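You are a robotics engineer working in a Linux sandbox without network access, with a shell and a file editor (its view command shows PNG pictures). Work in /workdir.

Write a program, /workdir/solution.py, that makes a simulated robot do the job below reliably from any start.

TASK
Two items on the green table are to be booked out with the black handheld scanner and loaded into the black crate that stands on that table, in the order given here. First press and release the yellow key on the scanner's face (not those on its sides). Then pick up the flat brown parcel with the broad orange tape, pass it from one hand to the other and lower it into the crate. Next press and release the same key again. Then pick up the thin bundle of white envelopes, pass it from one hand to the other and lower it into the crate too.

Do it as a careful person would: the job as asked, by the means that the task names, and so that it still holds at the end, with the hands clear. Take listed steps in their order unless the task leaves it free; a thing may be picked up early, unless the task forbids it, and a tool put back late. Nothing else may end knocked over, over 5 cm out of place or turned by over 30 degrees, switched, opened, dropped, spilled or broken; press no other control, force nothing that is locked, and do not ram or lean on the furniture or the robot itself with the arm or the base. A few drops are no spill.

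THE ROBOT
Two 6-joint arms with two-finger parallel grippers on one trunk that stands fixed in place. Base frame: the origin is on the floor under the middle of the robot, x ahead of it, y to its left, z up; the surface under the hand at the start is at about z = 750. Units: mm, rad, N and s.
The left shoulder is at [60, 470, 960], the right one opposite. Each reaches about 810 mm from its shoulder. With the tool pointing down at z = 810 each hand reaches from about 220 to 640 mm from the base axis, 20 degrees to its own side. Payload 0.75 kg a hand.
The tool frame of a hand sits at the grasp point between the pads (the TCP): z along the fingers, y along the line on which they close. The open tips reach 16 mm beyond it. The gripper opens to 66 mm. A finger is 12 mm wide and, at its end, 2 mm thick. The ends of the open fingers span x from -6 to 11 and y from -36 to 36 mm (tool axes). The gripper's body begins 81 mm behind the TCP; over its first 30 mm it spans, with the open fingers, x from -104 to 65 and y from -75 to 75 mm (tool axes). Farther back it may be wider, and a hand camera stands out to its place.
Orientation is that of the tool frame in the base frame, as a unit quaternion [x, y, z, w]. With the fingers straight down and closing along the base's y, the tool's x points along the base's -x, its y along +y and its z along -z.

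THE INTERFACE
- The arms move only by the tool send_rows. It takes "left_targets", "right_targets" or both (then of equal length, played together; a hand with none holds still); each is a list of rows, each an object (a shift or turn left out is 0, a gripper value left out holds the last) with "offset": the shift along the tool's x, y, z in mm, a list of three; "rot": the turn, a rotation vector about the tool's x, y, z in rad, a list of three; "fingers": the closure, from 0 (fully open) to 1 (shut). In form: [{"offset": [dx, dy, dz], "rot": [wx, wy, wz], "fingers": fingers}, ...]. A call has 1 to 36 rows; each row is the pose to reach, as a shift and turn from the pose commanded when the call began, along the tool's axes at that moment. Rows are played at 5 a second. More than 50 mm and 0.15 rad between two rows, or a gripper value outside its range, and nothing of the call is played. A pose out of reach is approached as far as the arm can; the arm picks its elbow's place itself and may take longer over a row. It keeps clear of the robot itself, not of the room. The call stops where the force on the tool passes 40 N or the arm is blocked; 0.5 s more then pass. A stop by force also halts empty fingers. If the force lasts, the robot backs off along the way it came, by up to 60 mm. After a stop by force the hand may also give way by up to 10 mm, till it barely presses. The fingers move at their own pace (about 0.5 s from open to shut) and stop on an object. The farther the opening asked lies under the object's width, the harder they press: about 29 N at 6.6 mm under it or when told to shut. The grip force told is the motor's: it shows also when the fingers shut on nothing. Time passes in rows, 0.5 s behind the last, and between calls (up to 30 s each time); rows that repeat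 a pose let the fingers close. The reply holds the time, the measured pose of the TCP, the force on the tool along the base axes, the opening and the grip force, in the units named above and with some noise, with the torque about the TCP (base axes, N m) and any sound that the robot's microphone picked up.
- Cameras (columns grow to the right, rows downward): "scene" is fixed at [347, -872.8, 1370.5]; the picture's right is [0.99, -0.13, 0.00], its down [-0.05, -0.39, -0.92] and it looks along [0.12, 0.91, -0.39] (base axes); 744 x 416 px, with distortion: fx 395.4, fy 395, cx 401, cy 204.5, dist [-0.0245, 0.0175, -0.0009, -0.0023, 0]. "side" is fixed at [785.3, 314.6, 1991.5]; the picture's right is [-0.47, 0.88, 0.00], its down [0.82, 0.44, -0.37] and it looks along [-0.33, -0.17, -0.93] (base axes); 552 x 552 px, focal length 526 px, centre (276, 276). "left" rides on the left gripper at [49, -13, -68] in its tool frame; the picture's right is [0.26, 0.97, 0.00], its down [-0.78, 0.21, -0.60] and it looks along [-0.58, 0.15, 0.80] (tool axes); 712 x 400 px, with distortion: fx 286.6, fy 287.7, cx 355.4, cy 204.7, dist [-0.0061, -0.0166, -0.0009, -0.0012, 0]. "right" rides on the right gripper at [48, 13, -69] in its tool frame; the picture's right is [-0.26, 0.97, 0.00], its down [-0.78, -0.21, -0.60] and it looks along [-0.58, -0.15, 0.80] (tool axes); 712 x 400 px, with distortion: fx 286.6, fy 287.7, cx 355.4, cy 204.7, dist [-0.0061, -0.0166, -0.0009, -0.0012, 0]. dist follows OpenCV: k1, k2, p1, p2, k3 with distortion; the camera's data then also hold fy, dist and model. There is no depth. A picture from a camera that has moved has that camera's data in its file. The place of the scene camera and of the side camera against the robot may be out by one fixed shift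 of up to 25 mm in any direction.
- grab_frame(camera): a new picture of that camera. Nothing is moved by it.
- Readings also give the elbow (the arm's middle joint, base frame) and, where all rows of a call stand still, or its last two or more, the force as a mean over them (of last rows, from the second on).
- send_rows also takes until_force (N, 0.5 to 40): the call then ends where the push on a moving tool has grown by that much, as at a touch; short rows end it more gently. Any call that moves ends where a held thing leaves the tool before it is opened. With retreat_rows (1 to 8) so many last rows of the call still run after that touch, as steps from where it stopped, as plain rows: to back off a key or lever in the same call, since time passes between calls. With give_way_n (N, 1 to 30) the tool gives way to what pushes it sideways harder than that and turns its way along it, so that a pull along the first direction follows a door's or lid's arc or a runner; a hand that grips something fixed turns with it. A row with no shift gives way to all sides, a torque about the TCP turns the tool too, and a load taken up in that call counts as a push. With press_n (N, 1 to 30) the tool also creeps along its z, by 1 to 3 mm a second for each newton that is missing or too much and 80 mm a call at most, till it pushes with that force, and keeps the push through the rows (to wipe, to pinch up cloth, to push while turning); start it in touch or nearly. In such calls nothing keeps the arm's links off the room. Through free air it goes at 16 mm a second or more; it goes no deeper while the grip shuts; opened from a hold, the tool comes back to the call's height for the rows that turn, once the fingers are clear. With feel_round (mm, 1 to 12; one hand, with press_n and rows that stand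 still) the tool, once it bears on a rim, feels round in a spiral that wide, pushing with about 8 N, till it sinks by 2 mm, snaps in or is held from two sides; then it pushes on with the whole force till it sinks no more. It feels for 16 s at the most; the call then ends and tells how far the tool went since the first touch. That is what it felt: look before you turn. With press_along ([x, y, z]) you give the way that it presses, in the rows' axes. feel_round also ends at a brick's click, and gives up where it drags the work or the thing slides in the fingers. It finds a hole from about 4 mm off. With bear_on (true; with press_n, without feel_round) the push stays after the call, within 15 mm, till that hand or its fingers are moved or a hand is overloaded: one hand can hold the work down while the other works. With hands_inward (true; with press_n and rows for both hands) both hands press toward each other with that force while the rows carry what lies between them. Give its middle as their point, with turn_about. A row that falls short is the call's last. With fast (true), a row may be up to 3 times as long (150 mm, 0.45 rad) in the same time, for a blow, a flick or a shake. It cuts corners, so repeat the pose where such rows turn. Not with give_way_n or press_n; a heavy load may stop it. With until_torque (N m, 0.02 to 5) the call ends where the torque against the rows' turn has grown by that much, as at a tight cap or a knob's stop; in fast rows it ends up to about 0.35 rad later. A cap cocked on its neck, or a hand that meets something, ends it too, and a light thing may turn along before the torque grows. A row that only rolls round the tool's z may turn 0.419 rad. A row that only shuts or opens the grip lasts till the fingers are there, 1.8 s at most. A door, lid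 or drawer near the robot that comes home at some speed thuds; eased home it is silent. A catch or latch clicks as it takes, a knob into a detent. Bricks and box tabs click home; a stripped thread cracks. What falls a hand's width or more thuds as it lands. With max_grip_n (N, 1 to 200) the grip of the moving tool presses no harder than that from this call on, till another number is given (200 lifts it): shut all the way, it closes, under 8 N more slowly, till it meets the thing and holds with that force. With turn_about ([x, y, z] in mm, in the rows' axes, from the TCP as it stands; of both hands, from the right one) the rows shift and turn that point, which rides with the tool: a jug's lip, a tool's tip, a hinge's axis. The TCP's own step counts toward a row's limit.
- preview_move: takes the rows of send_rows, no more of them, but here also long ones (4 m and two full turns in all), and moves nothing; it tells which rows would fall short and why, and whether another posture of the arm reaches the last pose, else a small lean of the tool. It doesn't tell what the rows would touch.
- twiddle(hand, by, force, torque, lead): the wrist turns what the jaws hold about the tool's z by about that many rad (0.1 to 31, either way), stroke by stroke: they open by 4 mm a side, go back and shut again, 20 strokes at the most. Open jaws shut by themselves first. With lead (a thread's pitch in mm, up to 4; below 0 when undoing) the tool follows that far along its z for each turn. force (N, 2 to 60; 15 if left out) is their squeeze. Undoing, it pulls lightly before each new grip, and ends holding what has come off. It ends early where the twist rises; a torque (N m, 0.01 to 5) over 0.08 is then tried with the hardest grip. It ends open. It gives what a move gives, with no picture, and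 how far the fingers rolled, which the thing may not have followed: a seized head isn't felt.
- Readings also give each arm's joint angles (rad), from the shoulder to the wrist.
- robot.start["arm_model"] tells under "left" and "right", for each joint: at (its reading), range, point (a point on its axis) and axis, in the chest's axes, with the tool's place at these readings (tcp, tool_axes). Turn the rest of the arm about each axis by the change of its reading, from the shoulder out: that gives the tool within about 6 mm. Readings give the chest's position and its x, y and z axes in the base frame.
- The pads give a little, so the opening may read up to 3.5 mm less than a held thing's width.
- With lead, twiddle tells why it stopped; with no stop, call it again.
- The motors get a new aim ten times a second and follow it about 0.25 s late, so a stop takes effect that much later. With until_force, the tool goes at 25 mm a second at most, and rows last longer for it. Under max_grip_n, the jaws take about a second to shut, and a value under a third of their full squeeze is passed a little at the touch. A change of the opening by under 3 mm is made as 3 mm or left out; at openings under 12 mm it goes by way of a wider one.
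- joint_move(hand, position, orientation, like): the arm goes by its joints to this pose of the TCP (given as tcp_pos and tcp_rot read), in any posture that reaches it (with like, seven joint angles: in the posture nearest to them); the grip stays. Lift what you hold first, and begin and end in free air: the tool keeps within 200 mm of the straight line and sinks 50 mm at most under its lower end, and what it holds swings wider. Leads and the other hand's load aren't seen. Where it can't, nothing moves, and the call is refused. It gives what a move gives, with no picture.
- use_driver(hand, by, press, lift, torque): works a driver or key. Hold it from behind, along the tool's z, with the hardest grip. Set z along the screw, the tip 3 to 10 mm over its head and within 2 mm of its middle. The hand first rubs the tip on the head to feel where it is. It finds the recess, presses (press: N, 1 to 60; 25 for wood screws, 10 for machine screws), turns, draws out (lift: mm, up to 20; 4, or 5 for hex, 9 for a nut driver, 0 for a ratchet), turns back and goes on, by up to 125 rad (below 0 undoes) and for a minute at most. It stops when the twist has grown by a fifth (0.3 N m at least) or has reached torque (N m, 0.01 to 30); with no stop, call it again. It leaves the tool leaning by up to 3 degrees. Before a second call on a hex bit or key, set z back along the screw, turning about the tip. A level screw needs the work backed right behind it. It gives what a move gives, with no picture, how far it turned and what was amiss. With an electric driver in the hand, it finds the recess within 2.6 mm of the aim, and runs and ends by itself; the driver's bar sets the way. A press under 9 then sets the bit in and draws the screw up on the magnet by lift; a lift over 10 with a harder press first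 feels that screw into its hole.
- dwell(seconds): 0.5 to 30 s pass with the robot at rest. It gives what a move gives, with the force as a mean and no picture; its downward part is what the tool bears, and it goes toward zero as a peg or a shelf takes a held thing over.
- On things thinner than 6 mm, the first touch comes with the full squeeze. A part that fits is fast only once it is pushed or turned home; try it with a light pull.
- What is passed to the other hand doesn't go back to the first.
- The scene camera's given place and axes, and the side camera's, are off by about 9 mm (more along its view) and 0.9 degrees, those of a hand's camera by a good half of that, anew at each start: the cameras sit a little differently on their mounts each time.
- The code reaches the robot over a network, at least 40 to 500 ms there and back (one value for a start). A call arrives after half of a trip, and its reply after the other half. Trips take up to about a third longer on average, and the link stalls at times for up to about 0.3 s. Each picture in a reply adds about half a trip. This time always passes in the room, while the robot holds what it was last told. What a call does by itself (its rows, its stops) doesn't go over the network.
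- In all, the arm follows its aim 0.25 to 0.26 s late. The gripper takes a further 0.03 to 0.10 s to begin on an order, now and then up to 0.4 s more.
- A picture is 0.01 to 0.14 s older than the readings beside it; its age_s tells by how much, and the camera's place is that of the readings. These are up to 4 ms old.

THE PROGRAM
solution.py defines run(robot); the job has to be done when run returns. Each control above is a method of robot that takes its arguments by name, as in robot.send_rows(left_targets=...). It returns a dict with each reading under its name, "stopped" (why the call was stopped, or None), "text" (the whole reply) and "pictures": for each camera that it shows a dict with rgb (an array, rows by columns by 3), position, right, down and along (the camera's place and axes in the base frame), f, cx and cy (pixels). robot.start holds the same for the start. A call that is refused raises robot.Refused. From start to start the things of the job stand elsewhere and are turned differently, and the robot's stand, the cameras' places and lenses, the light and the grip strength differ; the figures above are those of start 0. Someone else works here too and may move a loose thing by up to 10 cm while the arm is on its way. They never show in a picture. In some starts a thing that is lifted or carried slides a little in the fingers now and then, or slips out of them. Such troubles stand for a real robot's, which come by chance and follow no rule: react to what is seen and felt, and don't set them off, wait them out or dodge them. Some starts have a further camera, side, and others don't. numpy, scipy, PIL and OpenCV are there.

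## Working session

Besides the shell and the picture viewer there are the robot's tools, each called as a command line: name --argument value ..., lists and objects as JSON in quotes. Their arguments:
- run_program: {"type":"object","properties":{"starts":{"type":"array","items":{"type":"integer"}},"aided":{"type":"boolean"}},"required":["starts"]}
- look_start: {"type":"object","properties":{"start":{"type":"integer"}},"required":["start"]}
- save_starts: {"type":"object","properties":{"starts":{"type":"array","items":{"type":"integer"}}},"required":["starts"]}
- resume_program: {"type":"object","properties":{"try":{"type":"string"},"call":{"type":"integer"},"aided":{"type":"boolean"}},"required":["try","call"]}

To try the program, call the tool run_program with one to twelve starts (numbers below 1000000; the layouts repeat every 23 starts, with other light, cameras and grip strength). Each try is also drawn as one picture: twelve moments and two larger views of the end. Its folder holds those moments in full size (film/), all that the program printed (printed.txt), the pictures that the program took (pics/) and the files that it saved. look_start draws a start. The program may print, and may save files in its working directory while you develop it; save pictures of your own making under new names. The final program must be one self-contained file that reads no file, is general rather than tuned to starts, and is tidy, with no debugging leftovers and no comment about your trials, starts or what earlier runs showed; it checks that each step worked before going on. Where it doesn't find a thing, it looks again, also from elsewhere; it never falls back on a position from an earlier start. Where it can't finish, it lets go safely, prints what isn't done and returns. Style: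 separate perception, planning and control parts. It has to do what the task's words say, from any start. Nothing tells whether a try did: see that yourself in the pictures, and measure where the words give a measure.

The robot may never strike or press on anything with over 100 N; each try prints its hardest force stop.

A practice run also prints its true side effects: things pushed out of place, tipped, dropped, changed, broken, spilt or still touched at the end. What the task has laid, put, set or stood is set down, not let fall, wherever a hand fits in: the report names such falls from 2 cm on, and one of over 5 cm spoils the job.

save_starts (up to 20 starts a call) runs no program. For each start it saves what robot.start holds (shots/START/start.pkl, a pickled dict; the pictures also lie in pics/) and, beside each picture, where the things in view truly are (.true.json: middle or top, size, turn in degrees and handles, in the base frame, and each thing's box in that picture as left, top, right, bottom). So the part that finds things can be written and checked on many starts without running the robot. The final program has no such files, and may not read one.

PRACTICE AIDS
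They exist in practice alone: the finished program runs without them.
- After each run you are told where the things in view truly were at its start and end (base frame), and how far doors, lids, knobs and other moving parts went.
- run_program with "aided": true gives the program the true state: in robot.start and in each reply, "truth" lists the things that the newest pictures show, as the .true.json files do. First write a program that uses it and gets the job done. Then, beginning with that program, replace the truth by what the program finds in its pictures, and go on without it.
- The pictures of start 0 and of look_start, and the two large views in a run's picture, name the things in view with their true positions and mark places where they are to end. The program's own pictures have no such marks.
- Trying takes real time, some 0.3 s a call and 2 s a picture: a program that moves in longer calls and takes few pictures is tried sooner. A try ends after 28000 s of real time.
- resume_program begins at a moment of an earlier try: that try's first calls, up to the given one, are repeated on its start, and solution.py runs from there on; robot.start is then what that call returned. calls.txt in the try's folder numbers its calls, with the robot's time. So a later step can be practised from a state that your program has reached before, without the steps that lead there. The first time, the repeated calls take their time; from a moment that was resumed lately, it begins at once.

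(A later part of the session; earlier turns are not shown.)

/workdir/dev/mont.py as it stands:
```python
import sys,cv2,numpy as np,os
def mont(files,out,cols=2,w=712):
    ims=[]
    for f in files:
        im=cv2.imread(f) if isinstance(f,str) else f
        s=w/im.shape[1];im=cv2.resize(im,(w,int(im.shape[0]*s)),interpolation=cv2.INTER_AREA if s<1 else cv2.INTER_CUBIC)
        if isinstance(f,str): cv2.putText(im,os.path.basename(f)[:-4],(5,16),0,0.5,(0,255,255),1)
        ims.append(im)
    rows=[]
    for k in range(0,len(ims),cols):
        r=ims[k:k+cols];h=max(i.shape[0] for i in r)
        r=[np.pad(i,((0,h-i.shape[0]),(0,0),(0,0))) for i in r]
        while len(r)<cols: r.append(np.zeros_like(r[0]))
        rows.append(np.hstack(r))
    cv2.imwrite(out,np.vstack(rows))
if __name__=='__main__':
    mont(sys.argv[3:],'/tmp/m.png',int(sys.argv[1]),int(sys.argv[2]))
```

```bash
cd /workdir; cat dev/src/d_planning.py; cat dev/tplan.py
```

```text
# ======================================================================================
# Planning
# ======================================================================================

CRATE_WALL = 14.0
CRATE_FLOOR = 6.0
RIM_MARGIN = 24.0
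ROUTE_MARGIN = 40.0
LEAST_BEND = 0.35


def crate_walls(crate):
    length, width, height = crate.size
    walls = []
    for sign in (-1, 1):
        walls.append(Box(crate.world([sign * (length - CRATE_WALL) / 2, 0, 0]), crate.axes,
                         np.array([CRATE_WALL, width, height])))
        walls.append(Box(crate.world([0, sign * (width - CRATE_WALL) / 2, 0]), crate.axes,
                         np.array([length, CRATE_WALL, height])))
    return walls


def crate_floor(crate):
    return crate.centre[2] - crate.size[2] / 2 + CRATE_FLOOR


def room_in_crate(crate, points):
    """How far points are inside the crate's walls, seen from above."""
    return (crate.size[:2] / 2 - CRATE_WALL - np.abs(crate.local(points)[..., :2])).min(-1)


def load_balls(size, depth):
    """Balls, in tool axes, that cover an item which is held depth deep by one end."""
    length, width, thickness = size
    radius = thickness / 2 + 3
    return np.array([[x, 0.0, z, radius]
                     for x in np.linspace(-1, 1, 3) * (width / 2 - thickness / 2 + 3)
                     for z in np.linspace(30, length - depth - thickness / 2 + 3, 5)])


def clearance(side, q, obstacles, load=None):
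    """The least gap between the arm, with its load, and the obstacles; -99 for no posture."""
    centres, radii = arm_balls(side, q, load)
    gap = np.min([box.distance(centres) for box in obstacles], 0) - radii
    return np.nan_to_num(gap.min(-1), nan=-99.0)


def joint_path(corners, step=0.1):
    """Postures at most step apart along straight joint-space legs, without the first corner."""
    path = []
    for a, b in zip(corners, corners[1:]):
        count = max(1, int(np.ceil(np.abs(b - a).max() / step)))
        path += list(np.linspace(a, b, count + 1)[1:])
    return path


def straight_path(side, q, tcp, axes, step=25.0):
    """Postures that take the tool from posture q straight to a pose, or None."""
    start, start_axes = forward(side, q)
    shift, swing = tcp - start, to_rotvec(start_axes.T @ axes)
    count = int(max(1, np.ceil(np.linalg.norm(shift) / step), np.ceil(np.linalg.norm(swing) / 0.1)))
    path = []
    for share in np.linspace(0, 1, count + 1)[1:]:
        ahead = nearest_posture(side, start + share * shift, start_axes @ from_rotvec(share * swing), q)
        if ahead is None or np.abs(ahead - q).max() > 0.6:
            return None
        path.append(ahead)
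        q = ahead
    return path


def plan_route(side, corners, obstacles, load=None):
    """Bends a joint-space route, ends fixed, away from the obstacles by a cross-entropy search.

    Returns its corners and its least clearance."""
    corners = np.array(corners)
    share = np.linspace(0, 1, 15)[1:, None]

    def postures(routes):
        legs = routes[:, :-1, None] * (1 - share) + routes[:, 1:, None] * share
        return legs.reshape(len(routes), -1, 6)

    def cost(routes):
        q = postures(routes)
        tight = np.maximum(ROUTE_MARGIN - clearance(side, q, obstacles, load), 0)
        cramped = np.maximum(0.1 - joint_room(q), 0) + np.maximum(LEAST_BEND - q[..., 4], 0)
        length = (np.diff(routes, axis=1) ** 2).sum((1, 2))
        return (tight ** 3).sum(1) / 100 + 3000 * cramped.sum(1) + 20 * length

    random = np.random.default_rng(0)
    mean, spread = corners[1:-1], np.tile([0.12, 0.12, 0.15, 0.3, 0.25, 0.3], (len(corners) - 2, 1))
    best = corners
    for _ in range(12):
        routes = np.tile(best, (60, 1, 1))
        routes[1:, 1:-1] = mean + spread * random.standard_normal(routes[1:, 1:-1].shape)
        elite = routes[np.argsort(cost(routes))[:10]]
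        best, mean = elite[0], elite[:, 1:-1].mean(0)
        spread = 0.5 * spread + 0.5 * elite[:, 1:-1].std(0)
    return list(best), clearance(side, np.array(joint_path(best, 0.03)), obstacles, load).min()


@dataclass
class SetDown:
    """How the left hand sets an item's foot on the crate's floor and guides it over."""
    route: list
    touch: tuple
    finish: tuple
    clear: tuple
    resting: Box


def set_down_poses(foot, azimuth, height, size, depth, upper):
    """The poses at which the foot touches and at which the lower fingertip, height above the
    floor, lets go of the other end."""
    length, _, thickness = size
    ahead = heading(azimuth)
    slope = np.arcsin(height / length)
    first = flat_hand(azimuth, np.radians(55), upper)
    last = flat_hand(azimuth, slope + np.radians(48), upper)
    touch = foot - (length - depth) * first[..., 2] + upper * thickness / 2 * first[..., 1]
    tip = foot - (length * np.cos(slope) + 12) * ahead + height * UP
    return (touch, first), (tip - TIP * last[..., 2] + upper * OPENING / 2 * last[..., 1], last)


def set_down_options(crate, size, depth, contents):
    """Ways to set an item down, best first: (foot, azimuth, height of letting go, upper)."""
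    length, width, thickness = size
    walls = crate_walls(crate)
    half = crate.size[:2] / 2
    grid = np.stack(np.meshgrid(np.arange(-half[0], half[0], 16.0), np.arange(-half[1], half[1], 16.0),
                                np.radians(np.arange(0, 360, 10.0))), -1).reshape(-1, 3)
    foot = crate.world(grid * [1, 1, 0])
    foot[:, 2] = crate_floor(crate)
    azimuth = grid[:, 2] + crate.yaw
    ahead, across = heading(azimuth), heading(azimuth + np.pi / 2)
    room = np.min([room_in_crate(crate, foot + a * ahead + b * across)
                   for a in (thickness, -length) for b in (-width / 2, width / 2)], 0)
    support = np.zeros(len(foot))
    for other in contents:
        gaps = np.array([other.distance((foot + b * across) * [1, 1, 0] + other.centre[2] * UP)
                         for b in np.linspace(-1, 1, 5) * width / 2])
        inside = np.min(other.size[:2] / 2 - np.abs(other.local(foot)[:, :2]), -1)
        support = np.where(inside > 30, other.top - crate_floor(crate), support)
        room = np.where((inside > 30) | (gaps.min(0) > 30), room, -1)
    keep = room > 22
    foot, azimuth, room, support = foot[keep], azimuth[keep], room[keep], support[keep]
    foot[:, 2] += support
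    options = []
    for upper in (-1.0, 1.0):
        touch, _ = set_down_poses(foot, azimuth, 50.0, size, depth, upper)
        gap = posture_quality(inverse("left", *touch), walls)
        waiting = np.flatnonzero(gap > RIM_MARGIN)
        for height in np.arange(12.0, 0.8 * length, 12.0):
            _, finish = set_down_poses(foot[waiting], azimuth[waiting], height, size, depth, upper)
            q = inverse("left", *finish)
            least = np.minimum(gap[waiting], posture_quality(q, walls))
            done = least > RIM_MARGIN
            if contents:
                done &= clearance("left", q, contents) > 8
            for k, g in zip(waiting[done], least[done]):
                penalty = (height - 2 * min(g, 45) - 0.5 * min(room[k], 50) + support[k]
                           + (25 if upper > 0 else 0))
                options.append((penalty, foot[k], azimuth[k], height, upper))
            waiting = waiting[~done]
    return [option[1:] for option in sorted(options, key=lambda option: option[0])]


def posture_quality(q, obstacles):
    """The left arm's clearance, or -99 where a joint is near its end or the wrist is straight."""
    good = (joint_room(q) > 0.12) & (q[..., 4] > LEAST_BEND + 0.1) & (q[..., 2] > 0.6)
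    return np.where(good, clearance("left", q, obstacles), -99.0)


def over_crate(crate, like):
    """A posture of the left arm, wrist high, that points into the crate and is rolled like like."""
    wrist = SHOULDER["left"] + 310 * heading(-like[0]) + 450 * UP
    aim = unit(crate.centre + crate.size[2] / 2 * UP - wrist)
    axes = tool_axes(aim, forward("left", like)[1][:, 1])
    q = inverse("left", wrist + HAND * aim, axes)
    return q if np.abs(q - like).max() < 2 else np.array([like[0], 0.0, 1.0, 0.0, 1.6, like[5]])


def plan_set_down(start, crate, size, depth, contents, outside):
    """The best way of setting the item down to which a clear route leads from posture start."""
    obstacles = crate_walls(crate) + outside
    load = load_balls(size, depth)
    tried = []
    for foot, azimuth, height, upper in set_down_options(crate, size, depth, contents):
        if any(u == upper and np.cos(a - azimuth) > 0.95 and np.linalg.norm(f - foot) < 50
               for f, a, u in tried):
            continue
        tried.append((foot, azimuth, upper))
        if len(tried) > 12:
            break
        touch, finish = set_down_poses(foot, azimuth, height, size, depth, upper)
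        clear = (finish[0] + 45 * UP - 20 * finish[1][:, 2], finish[1])
        above = inverse("left", touch[0] + 45 * UP, touch[1])
        guide = straight_path("left", inverse("left", *touch), *finish)
        leave = guide and straight_path("left", guide[-1], *clear)
        if (np.isnan(above[0]) or not leave
                or clearance("left", np.array(guide + leave), obstacles).min() < RIM_MARGIN - 5):
            continue
        entry = over_crate(crate, above)
        raised = np.concatenate([[start[0]], entry[1:3], (2 * start[3:] + entry[3:]) / 3])
        route, gap = plan_route("left", [start, raised, entry, above], obstacles, load)
        if gap > RIM_MARGIN - 4:
            resting = level_box(foot - size[0] / 2 * heading(azimuth) + size[2] / 2 * UP, azimuth, size)
            return SetDown(route, touch, finish, clear, resting)
    raise Trouble("there is no clear way into the crate")


import time,sys,json,glob
exec(''.join(open(f'src/{n}.py').read() for n in ('a_geometry','b_kinematics','d_planning')))
def truth(i):
    th={}
    for f in glob.glob(f'../shots/{i}/pics/*.true.json'):
        for t in json.load(open(f))['things']: th[t['name']]=t
    return th
start=inverse('left',np.array([340,75,1235.]),flat_hand(-np.pi/2,0,-1));print(start)
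for i in range(23):
    t=truth(i)['upper black crate'];cr=level_box(t['centre'],np.radians(t['yaw']),t['size']);cont=[];s=f'{i} '
    for size in ((204,108,31),(224,114,14)):
        t0=time.time()
        try:
            p=plan_set_down(start,cr,np.array(size,float),30,cont,[]);cont=[p.resting]
            q=inverse('left',*p.finish);tip=p.finish[0]+p.finish[1]@[0,33,16]
            gap=clearance('left',np.array(joint_path(p.route,.03)),crate_walls(cr),load_balls(size,30)).min()
            s+=f'| rest {p.resting.centre.round()} az {np.degrees(p.resting.yaw):.0f} up {-np.sign(p.finish[1][2,1]):.0f} tcp_h {p.finish[0][2]-756:.0f} gap {gap:.0f} {clearance("left",q,crate_walls(cr)):.0f} t={time.time()-t0:.1f} '
        except Trouble as e: s+=f'| FAIL {time.time()-t0:.1f} n={len(set_down_options(cr,np.array(size,float),30,cont))}'
    print(s)
```

```bash
cd /workdir; cat dev/proto_base.py; cat dev/p3.py; cat dev/mock.py; cat dev/showlog.py dev/vis.py; sed -n 1,30p dev/feas.py
```

```text
import pickle
def gtorque(h,q):
    p,R,e,w,Rs=fk(h,q,True);s=SG[h]
    ms=[(0.79,SH[h]+Rs[1]@[20,0,226],1),(0.32,e+Rs[2][:,2]*106,2),(0.41,e+Rs[2][:,2]*251,3),(0.115,w+R[:,2]*47,4),(0.6,p+R@[-15,0,-95],5)]
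    ax=[(s*np.array([0,0,1.]),SH[h]),(Rs[0][:,1],SH[h]),(Rs[0][:,1],e),(s*Rs[2][:,2],e),(Rs[3][:,1],w),(s*R[:,2],w)]
    return np.array([sum(a@np.cross(c-o,[0,0,-9.81*m])/1000 for m,c,l in ms if l>=j) for j,(a,o) in enumerate(ax)])
def band(h,q):
    t=gtorque(h,q)
    return np.array([0,3.2,1.8,0,0,0])*t/1000,(np.array([4,6,6,3,5,6])+np.array([0,2.2,1.2,6,3,0])*np.abs(t))/1000
def near(h,p,R,q):
    qs=ik(h,np.array(p,float),R)
    if not qs: raise RuntimeError(f'no ik {p}')
    return min(qs,key=lambda x:np.abs(x-q).sum())
class Rig:
    def __init__(s,robot):
        s.robot=robot;s.r=robot.start;s.log=[];s.truth={};s.fr=[]
        s.note(robot.start);s.qc={h:s.q(h) for h in SH};s.sync={h:False for h in SH}
    def note(s,r):
        for t in r.get('truth',[]): s.truth[t['name']]=t
        if 'clock' in r: s.r=r
        return r
    def pose(s,h): return fk(h,s.q(h))
    def q(s,h): return six(s.r[h+'_joint angles'])
    def say(s,tag,h,goal=None):
        r=s.r;extra={k:v for k,v in r.items() if not k.startswith(('left','right','chest','text','truth','pictures','clock','stopped in')) and v}
        if 'stopped' in extra: extra['stopped']=extra['stopped'][:90]
        print(f"{r['clock']:.1f} {tag} {h[0]} p={r[h+'_tcp_pos']}",'' if goal is None else f"err={(s.pose(h)[0]-goal).round(1)}",f"F={r[h+'_wrist_force']} w={r[h+'_width']}",extra or '')
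    def look(s,c,tag=''):
        r=s.note(s.robot.grab_frame(camera=c));s.log.append((tag,c,r['pictures'][c],{k:v for k,v in s.r.items() if k!='pictures'},r.get('truth')))
        return r['pictures'][c]
    def comp(s,h,qa,q,lag):
        c,w=band(h,q);d=q-qa
        return np.where(np.abs(d)>0.0007,c-np.sign(d)*w,lag)
    def jq(s,h,q,tag='jm'):
        q0=s.q(h);qc=np.clip(q-s.comp(h,q0,q,q0-s.qc[h]),LO+.01,HI-.01);p,R=fk(h,qc)
        s.note(s.robot.joint_move(hand=h,position=p.tolist(),orientation=Rot.from_matrix(R).as_quat().tolist(),like=seven(qc)));s.say(tag,h,fk(h,q)[0])
        s.qc[h]=qc;s.sync[h]=True;s.fr.append((h,'jm',qc,s.q(h),q-q0))
    def jm(s,h,p,R,tag='jm'): s.jq(h,near(h,p,R,s.q(h)),tag)
    def follow(s,h,path,tag='lin',fingers=None,**kw):
        for k0 in range(0,len(path),30):
            part=path[k0:k0+30]
            p0,R0=fk(h,s.qc[h]);qa=s.q(h);lag=qa-s.qc[h];rows=[];qcs=[];prev=s.qc[h]
            for q in part:
                lag=s.comp(h,qa,q,lag);d=q-qa;qa=q;qc=np.clip(q-lag,LO+.01,HI-.01)
                (pa,Ra),(pb,Rb)=fk(h,prev),fk(h,qc)
                n=int(np.ceil(max(np.linalg.norm(pb-pa)/45,Rot.from_matrix(Ra.T@Rb).magnitude()/0.135,1e-6)))
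                for j in range(1,n+1):
                    qq=prev+(qc-prev)*j/n;p,R=fk(h,qq);qcs.append(qq)
                    rows.append({'offset':(R0.T@(p-p0)).tolist(),'rot':Rot.from_matrix(R0.T@R).as_rotvec().tolist()})
                prev=qc
            if fingers is not None:
                for r in rows: r['fingers']=fingers
            r=s.note(s.robot.send_rows(**{h+'_targets':rows},**kw));s.say(tag,h,fk(h,part[-1])[0])
            if r['stopped']:
                P=np.array([p0]+[fk(h,q)[0] for q in qcs]);Q=np.array([s.qc[h]]+qcs);t=np.linspace(0,len(P)-1,20*len(P))
                ip=lambda A:np.column_stack([np.interp(t,np.arange(len(A)),a) for a in A.T])
                s.qc[h]=ip(Q)[np.linalg.norm(ip(P)-s.pose(h)[0],axis=1).argmin()];s.sync[h]=False
                return r
            s.qc[h]=qcs[-1]
            if s.sync[h]: s.fr.append((h,'rows',s.qc[h],s.q(h),d))
        return r
    def lin(s,h,p,R=None,step=25,**kw):
        p0,R0=s.pose(h);R=R0 if R is None else R;q=s.q(h)
        d=np.array(p,float)-p0;w=Rot.from_matrix(R0.T@R).as_rotvec()
        n=int(max(1,np.ceil(np.linalg.norm(d)/step),np.ceil(np.linalg.norm(w)/0.1)));path=[]
        for k in range(1,n+1):
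            q=near(h,p0+d*k/n,R0@Rot.from_rotvec(w*k/n).as_matrix(),q);path.append(q)
        return s.follow(h,path,**kw)
    def jpath(s,h,q,**kw):
        q0=s.q(h);n=int(np.ceil(np.abs(q-q0).max()/0.07));return s.follow(h,[q0+(q-q0)*k/n for k in range(1,n+1)],**kw)
    def grip(s,h,f,**kw):
        s.note(s.robot.send_rows(**{h+'_targets':[{'fingers':f}]*2},**kw));s.say('grip',h)
    def tell(s,*names):
        for n in names:
            t=s.truth.get(n)
            if t: print('   truth',n[:8],t['centre'],t.get('yaw'),t.get('tilt'),t.get('foot_top_z'))
    def save(s): pickle.dump(s.log,open('log.pkl','wb'));pickle.dump(s.fr,open('fr.pkl','wb'))
PAR='orange-taped parcel';ENV='bundle of envelopes';CR='upper black crate'
DOWN=frame([0,0,-1],x=[-1,0,0])
def side(az,pitch,up=1):
    a,t=np.radians(az),np.radians(pitch)
    return frame([np.cos(a)*np.cos(t),np.sin(a)*np.cos(t),-np.sin(t)],y=[0,0,up])
def gaze(az,tilt,roll=0): return rz(np.radians(az))@ry(-np.radians(tilt))@DOWN@rz(np.radians(roll))
def press(g):
    k=np.array(g.truth['front scan key']['centre'])
    g.lin('right',k+[0,0,200],DOWN,step=35);g.look('right','key200');g.grip('right',1)
    g.lin('right',k+[0,0,100],DOWN);g.look('right','key100')
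    g.lin('right',k+[0,0,50],DOWN,step=10);g.look('right','key50')
    for z in (25,20,16,12,8,4):
        r=g.lin('right',k+[0,0,z],DOWN,step=5,tag='press')
        if r.get('heard'): break
    g.look('right','pressed')
    g.lin('right',k+[0,0,50],DOWN,tag='release');g.look('right','released')
    g.lin('right',k+[0,0,200],DOWN,fingers=0,step=35)
def handover(g,name,half):
    RR=side(90,0);RL=side(-90,0,-1);H=np.array([340,-half+28,1230.])
    g.lin('right',H,RR,step=35);g.look('scene');g.tell(name)
    g.jm('left',[340,half+130,1290],RL);g.look('left','h150')
    c=np.array(g.truth[name]['centre'])
    g.lin('left',c+[0,half+45,0],RL);g.look('left','h70')
    g.lin('left',c+[0,half-24,0],RL,step=15);g.look('left','h0')
    g.grip('left',1);g.look('left','hshut');g.tell(name)
    g.grip('right',0);g.lin('right',H+[0,-120,0],RR);g.look('right','gave');g.tell(name)
def run(robot):
    g=Rig(robot)
    try:
        for c,P in robot.start['pictures'].items(): g.log.append(('start',c,P,{k:v for k,v in g.r.items() if k!='pictures'},robot.start.get('truth')))
        g.jq('left',np.array([0.3,-0.1,0.9,0,2.1,0]));g.look('left','sl1')
        g.jq('left',np.array([0.75,-0.1,0.9,0,2.1,0.2]));g.look('left','sl2')
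        g.jq('left',np.array([0.45,-0.2,0.8,0,1.6,1.5]));g.look('left','sl3')
        g.jq('left',np.array([0.45,-0.2,0.8,0,1.6,2.95]));g.look('left','sl4')
        g.jq('left',np.array([0.45,-0.2,0.8,0,1.6,1.5]))
        g.jm('left',[300,470,1200],DOWN)
        g.jm('right',[300,-320,1200],DOWN);g.look('right','sr1')
        g.jm('right',[330,-130,1150],DOWN);g.look('right','sr2')
        press(g)
        g.lin('right',[300,-300,1160],DOWN,step=35)
        c=np.array(g.truth[PAR]['centre']);RR=side(90,0);gp=c+[0,-102+28,0]
        g.jm('right',[310,-430,1230],side(80,10))
        g.lin('right',gp+[0,-70,120],side(90,20));g.look('right','par120')
        g.lin('right',gp+[0,-80,50],RR);g.look('right','par50')
        g.lin('right',gp+[0,-70,0],RR);g.look('right','par0')
        g.lin('right',gp,RR,step=15);g.look('right','parin')
        g.grip('right',1);g.look('right','parshut');g.tell(PAR)
        g.lin('right',gp+[0,0,40],RR,step=15);g.look('right','lift');g.tell(PAR)
        g.lin('right',gp+[-20,0,290],RR)
        handover(g,PAR,102)
        cr=np.array(g.truth[CR]['centre']);F=np.array([cr[0]-20,cr[1],1090]);u=F-SH['left'];u[2]=0;u/=np.linalg.norm(u)
        z=u*np.sin(.6)-[0,0,np.cos(.6)];R=frame(z,x=[-1,0,0])
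        g.jpath('left',near('left',F-180*z,R,g.q('left')),tag='entry');g.look('left','over');g.tell(PAR)
        g.lin('left',[F[0],F[1],1100],DOWN);g.lin('left',[F[0],F[1],975],DOWN);g.look('left','in');g.tell(PAR)
        for z in (955,945,940,935,930): g.lin('left',[F[0],F[1],z],DOWN,step=5)
        g.look('left','down');g.tell(PAR)
    finally: g.save()
"""Kinematic stand-in: checks reachability and row limits offline."""
import sys,runpy,pickle,json,glob,numpy as np
from kin import *
class Refused(Exception): pass
class Mock:
    Refused=Refused
    def __init__(s,i):
        s.start=pickle.load(open(f'/workdir/shots/{i}/start.pkl','rb'));th={}
        for f in glob.glob(f'/workdir/shots/{i}/pics/*.true.json'):
            for t in json.load(open(f))['things']: th[t['name']]=t
        s.th=th;s.start['truth']=list(th.values());s.q={h:six(s.start[h+'_joint angles']) for h in SH};s.t=0;s.w={h:66 for h in SH};s.held=None
    def reply(s):
        r={'clock':s.t,'stopped':None,'text':'','pictures':{},'truth':list(s.th.values())}
        for h in SH:
            p,R=fk(h,s.q[h]);r[h+'_tcp_pos']=p.round(1).tolist();r[h+'_tcp_rot']=Rot.from_matrix(R).as_quat().tolist();r[h+'_joint angles']=seven(s.q[h]);r[h+'_wrist_force']=[0,0,0];r[h+'_width']=s.w[h];r[h+'_gripper_force']=0
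        if s.held:
            h,n,o=s.held;p,R=fk(h,s.q[h]);s.th[n]['centre']=(p+R@o).round().tolist()
        return r
    def grab_frame(s,camera): return {'pictures':{camera:s.start['pictures'][camera]},'stopped':None}
    def dwell(s,seconds): return s.reply()
    def goto(s,h,p,R,like):
        qs=ik(h,p,R)
        if not qs: raise RuntimeError(f'unreachable {p}')
        q=min(qs,key=lambda x:np.abs(x-like).sum());s.q[h]=q
    def joint_move(s,hand,position,orientation,like):
        s.goto(hand,np.array(position),Rot.from_quat(orientation).as_matrix(),six(like));s.t+=1.5;return s.reply()
    def send_rows(s,left_targets=None,right_targets=None,**kw):
        for h,rows in (('left',left_targets),('right',right_targets)):
            if not rows: continue
            assert len(rows)<=36,len(rows)
            p0,R0=fk(h,s.q[h])
            for r in rows:
                q0=s.q[h];s.goto(h,p0+R0@r.get('offset',[0,0,0]),R0@Rot.from_rotvec(r.get('rot',[0,0,0])).as_matrix(),q0)
                if np.abs(s.q[h]-q0).max()>0.35: print('JUMP',q0.round(2),s.q[h].round(2))
                if 'fingers' in r:
                    s.w[h]=66*(1-r['fingers']);p,R=fk(h,s.q[h])
                    if r['fingers']==1:
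                        for n in ('orange-taped parcel','bundle of envelopes'):
                            if np.linalg.norm(p-s.th[n]['centre'])<110: s.held=(h,n,R.T@(s.th[n]['centre']-p));s.w[h]=s.th[n]['size'][2]
                    elif s.held and s.held[0]==h: s.held=None
            s.t+=0.5+0.2*len(rows)
        return s.reply()
if __name__=='__main__':
    import os;os.chdir('/tmp')
    for i in sys.argv[1:]: runpy.run_path('/workdir/solution.py')['run'](Mock(int(i)))
import sys,pickle,cv2
from mont import mont
L=pickle.load(open(sys.argv[1]+'/log.pkl','rb'))
cols=int(sys.argv[2]);w=int(sys.argv[3]);sel=sys.argv[4:]
ims=[]
for i,e in enumerate(L):
    if not sel or e[0] in sel or str(i) in sel:
        im=e[2]['rgb'][:,:,::-1].copy();cv2.putText(im,f'{i} {e[0]} {e[1]}',(5,20),0,0.7,(0,255,255),2);ims.append(im)
mont(ims,'/tmp/m.png',cols,w)
import numpy as np,cv2,pickle,json,glob
from kin import *
def proj(P,pts):
    C=np.column_stack([P['right'],P['down'],P['along']]);v=(np.asarray(pts,float)-P['position'])@C
    x,y=v[...,0]/v[...,2],v[...,1]/v[...,2]
    k1,k2,p1,p2,k3=P.get('dist',np.zeros(5));r2=x*x+y*y;g=1+k1*r2+k2*r2*r2
    return np.stack([P['f']*(x*g+2*p1*x*y+p2*(r2+2*x*x))+P['cx'],P.get('fy',P['f'])*(y*g+p1*(r2+2*y*y)+2*p2*x*y)+P['cy']],-1)
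def boxlines(lo,hi):
    c=np.array([[[lo,hi][(k>>a)&1][a] for a in range(3)] for k in range(8)],float)
    return [(c[i],c[j]) for i in range(8) for j in range(i) if bin(i^j).count('1')==1]
def draw(im,P,segs,col,s=1):
    for a,b in segs:
        u=proj(P,np.linspace(a,b,6))*s+(s-1)/2
        if np.all(np.abs(u)<5000): cv2.polylines(im,[np.round(u*16).astype(np.int32)],False,col,1,cv2.LINE_AA,4)
from kin import *
import json,glob
def truth(i):
    th={}
    for f in glob.glob(f'../shots/{i}/pics/*.true.json'):
        for t in json.load(open(f))['things']: th[t['name']]=t
    return th
L1=np.linalg.norm(UP)
def elbow(w,sh):
    v=w-sh;d=np.linalg.norm(v,axis=-1,keepdims=True);u=v/d
    a=(d*d+L1*L1-FORE**2)/(2*d);hh=np.sqrt(np.maximum(L1*L1-a*a,0))
    n=np.array([0,0,1.])-u*u[...,2:3];n/=np.linalg.norm(n,axis=-1,keepdims=True)
    return sh+u*a+n*hh,d[...,0]
SPH=np.array([[0,0,-200,33],[0,0,-165,33],[0,0,-130,33],[0,-45,-92,30],[0,0,-92,30],[0,45,-92,30],[-80,0,-122,30],[-45,0,-120,22],[50,0,-72,22],[0,50,-55,22],[0,-50,-55,22],[0,42,-22,14],[0,-42,-22,14],[2,35,10,8],[2,-35,10,8]],float)
def wall(p,c,yaw):
    q=(p-np.array([c[0],c[1],0]))@rz(yaw)
    a=np.abs(q[...,:2])-np.array([234,162.])
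    s=np.linalg.norm(np.maximum(a,0),axis=-1)+np.minimum(a.max(-1),0)
    return np.hypot(np.maximum(np.abs(s)-7,0),np.maximum(q[...,2]-1052,0)),s
def clear(p,R,c,yaw):
    w=p-R[:,2]*HAND;e,d=elbow(w,SH['left'])
    pts=p[:,None]+SPH[:,:3]@R.T
    m=(wall(pts,c,yaw)[0]-SPH[:,3]).min(1)
    t=np.linspace(0,1,25)[None,:,None]
    m=np.minimum(m,wall(e[:,None]*t+w[:,None]*(1-t),c,yaw)[0].min(1)-26)
    m=np.minimum(m,wall(e[:,None]*t+SH['left']*(1-t),c,yaw)[0].min(1)-28)
    f=(w-e)/FORE;q5=np.arccos(np.clip(f@R[:,2],-1,1))
    m[(d>595)|(q5>2.1)]=-99
    return m
if __name__=='__main__':
```

View /workdir/start0/pics/000_side.png

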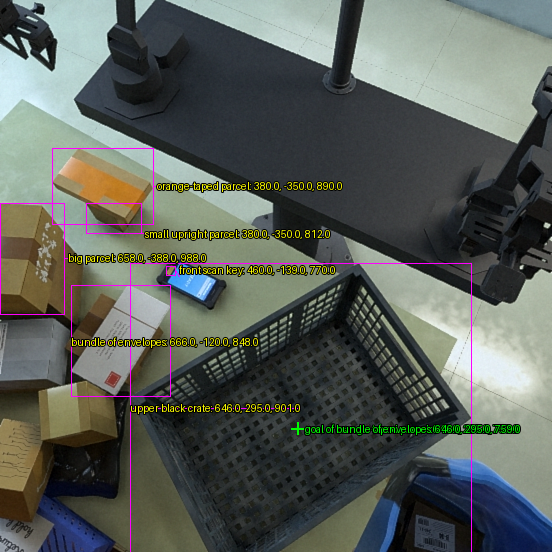

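```bash
cd /workdir/dev; python3 showlog.py ../runs/009_start6 4 500; cat ../runs/009_start6/printed.txt | head -120; cat ../shots/6/pics/000_side.true.json | head -120
```

```text
1.8 jm l p=[338.8, 384.2, 1278.7] err=[-0.3  0.6 -0.8] F=[-10.4, 5.2, -21.3] w=65.9 
4.0 jm l p=[276.0, 268.7, 1279.4] err=[ 1.8 -2.  -0. ] F=[0.4, 0.6, 1.4] w=65.9 
6.7 jm l p=[358.2, 325.9, 1394.3] err=[ 1.7 -1.3 -2.5] F=[-1.2, -1.3, -7.5] w=65.9 
9.5 jm l p=[355.0, 327.2, 1397.5] err=[-2.1  0.7  2. ] F=[2.9, 2.2, -5.0] w=65.9 
12.4 jm l p=[358.5, 326.6, 1393.7] err=[ 2.3 -0.1 -2.5] F=[-3.0, 0.2, 1.0] w=65.9 
14.6 jm l p=[301.0, 470.6, 1199.1] err=[ 1.2  0.4 -1. ] F=[11.8, -1.5, 10.5] w=65.9 
16.3 jm r p=[300.1, -320.0, 1199.9] err=[-0.1 -0.   0.2] F=[-9.8, -8.6, -15.2] w=65.9 
18.7 jm r p=[329.6, -129.8, 1149.1] err=[-0.4 -0.1  0. ] F=[-13.4, -17.3, -15.7] w=65.9 
21.7 lin r p=[460.4, -139.8, 968.8] err=[ 0.  -0.9 -1.3] F=[-19.6, -15.3, -4.8] w=65.9 
24.0 grip r p=[462.5, -138.7, 968.8]  F=[-17.8, -13.8, -4.8] w=0.0 
25.7 lin r p=[459.0, -138.6, 868.3] err=[-1.1 -0.2 -2.3] F=[4.5, 2.5, 5.6] w=0.0 
28.3 lin r p=[458.6, -139.3, 817.5] err=[-1.6 -0.6 -2.3] F=[3.9, 2.9, 5.9] w=0.0 
30.8 press r p=[458.8, -139.5, 792.5] err=[-1.1 -0.2 -2.4] F=[2.5, 2.0, 5.1] w=0.0 
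31.9 press r p=[459.6, -140.2, 788.4] err=[-0.4 -1.2 -1.3] F=[3.3, 3.1, 5.8] w=0.0 
33.0 press r p=[459.7, -140.1, 784.9] err=[-0.4 -1.2 -1. ] F=[4.4, 1.7, 8.2] w=0.0 {'heard': 'click'}
35.2 release r p=[459.3, -137.9, 819.5] err=[-0.7  1.1 -0.8] F=[-2.9, -2.4, -9.7] w=0.0 {'heard': 'click, click, click, click'}
37.8 lin r p=[458.2, -136.7, 970.7] err=[-1.8  2.2  1.2] F=[-1.9, -0.9, -8.6] w=65.9 
40.6 lin r p=[300.9, -299.5, 1158.9] err=[ 1.   0.4 -1.5] F=[0.2, 1.9, -9.7] w=65.9 
43.3 jm r p=[310.7, -430.7, 1227.7] err=[ 0.8 -0.9 -1.9] F=[13.4, -6.8, 5.8] w=65.9 
46.3 lin r p=[379.7, -494.4, 1008.1] err=[-0.3 -0.8 -1.5] F=[-13.4, 6.7, 0.0] w=65.9 
48.7 lin r p=[378.5, -504.6, 939.7] err=[-1.6 -0.6 -0.3] F=[-10.2, 8.7, 4.9] w=65.9 
50.9 lin r p=[378.6, -493.6, 888.7] err=[-1.3  0.6 -0.8] F=[-10.3, 5.8, 7.3] w=65.9 
53.4 lin r p=[379.6, -423.9, 888.7] err=[-0.1 -0.1 -1. ] F=[11.0, -7.2, -13.1] w=65.9 
55.8 grip r p=[380.9, -423.8, 891.7]  F=[6.0, -6.6, -0.3] w=30.5 
   truth orange-t [381.0, -350.0, 892.0] -90.0 3 [871.0, 913.0]
58.0 lin r p=[378.8, -423.1, 927.7] err=[-1.5  0.7 -2.3] F=[11.4, -5.7, -12.5] w=30.5 
   truth orange-t [378.0, -349.0, 929.0] -90.0 4 [907.0, 952.0]
61.7 lin r p=[360.8, -424.6, 1176.8] err=[ 0.9 -1.  -3.5] F=[0.0, 1.0, -10.0] w=30.4 
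64.9 lin r p=[340.9, -74.3, 1226.1] err=[ 0.9  0.1 -4.4] F=[-11.0, -9.8, -7.8] w=30.4 
   truth orange-t [343.0, 0.0, 1237.0] -90.0 5 [1211.0, 1263.0]
68.4 jm l p=[341.3, 231.5, 1287.0] err=[ 0.9 -0.7 -3.1] F=[1.4, 2.5, 6.4] w=65.9 
70.8 lin l p=[343.3, 147.2, 1235.9] err=[ 0.   0.1 -2.3] F=[2.2, 1.0, 5.8] w=65.9 
73.3 lin l p=[343.9, 77.6, 1237.6] err=[ 1.  -0.4 -0.9] F=[-10.9, 8.9, -6.2] w=65.9 
76.0 grip l p=[346.5, 75.8, 1236.3]  F=[-0.7, 3.8, 0.2] w=31.9 
   truth orange-t [344.0, 1.0, 1241.0] -90.0 5 [1215.0, 1266.0]
78.1 grip r p=[342.3, -71.8, 1230.0]  F=[-1.6, -3.2, -0.9] w=65.9 
80.0 lin r p=[341.8, -192.5, 1226.0] err=[ 2.   1.4 -4.3] F=[14.6, 6.3, 3.5] w=65.9 
   truth orange-t [342.0, 0.0, 1242.0] -91.0 4 [1217.0, 1266.0]
86.4 entry l p=[379.4, 315.2, 1235.7] err=[ 1.7 -0.1 -2.5] F=[1.2, -1.5, -4.9] w=31.1 
   truth orange-t [407.0, 300.0, 1161.0] -22.0 78 [1045.0, 1277.0]
89.4 lin l p=[469.0, 269.8, 1098.1] err=[-0.1 -1.1 -2.2] F=[-19.7, 10.0, -8.1] w=31.1 
91.3 lin l p=[468.2, 270.5, 972.0] err=[-0.8 -0.8 -2.8] F=[2.7, -1.2, 5.0] w=31.1 
   truth orange-t [455.0, 275.0, 890.0] 134.0 94 [784.0, 997.0]
93.7 lin l p=[468.7, 271.9, 950.3] err=[-0.1  0.9 -5. ] F=[3.6, -2.5, 4.5] w=30.9 
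95.0 lin l p=[469.1, 272.0, 945.5] err=[-0.   0.9  0.9] F=[3.0, -1.7, 5.8] w=30.9 
96.3 lin l p=[468.7, 272.0, 943.4] err=[0.1 1.3 3.4] F=[4.8, -2.0, 17.1] w=30.9 
97.7 lin l p=[469.2, 271.9, 943.3] err=[0.3 0.9 8.6] F=[7.8, -1.9, 23.4] w=30.9 
99.2 lin l p=[470.2, 271.1, 943.0] err=[ 1.1  0.4 13.2] F=[7.1, -2.8, 26.2] w=30.9 
   truth orange-t [457.0, 276.0, 862.0] 135.0 94 [756.0, 969.0]
{"time_s": 0.0, "things": [{"name": "front scan key", "centre": [460.0, -139.0, 770.0], "handles": [[460.0, -139.0, 771.0]], "moves": "slides", "axis": [0.0, 0.0, -1.0], "now": -0.0, "shut_open": [0.0, 1.0]}, {"name": "orange-taped parcel", "centre": [380.0, -350.0, 890.0], "size": [204.0, 108.0, 31.0], "yaw": -90.0, "tilt": 0, "foot_top_z": [875.0, 906.0], "box": [93, 252, 173, 294]}, {"name": "upper black crate", "centre": [489.0, 271.0, 901.0], "size": [482.0, 338.0, 302.0], "yaw": 13.0, "tilt": 0, "foot_top_z": [750.0, 1052.0], "box": [279, 202, 472, 434]}, {"name": "bundle of envelopes", "centre": [666.0, -120.0, 848.0], "size": [224.0, 114.0, 14.0], "yaw": 0.0, "tilt": 0, "foot_top_z": [841.0, 855.0], "box": [190, 339, 235, 424]}, {"name": "small upright parcel", "centre": [380.0, -350.0, 812.0], "size": [85.0, 85.0, 125.0], "yaw": -90.0, "tilt": 0, "foot_top_z": [750.0, 875.0], "box": [131, 293, 162, 296]}, {"name": "big parcel", "centre": [658.0, -388.0, 988.0], "size": [200.0, 190.0, 120.0], "yaw": -66.0, "tilt": 0, "foot_top_z": [928.0, 1048.0], "box": [28, 323, 152, 436]}]}
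```

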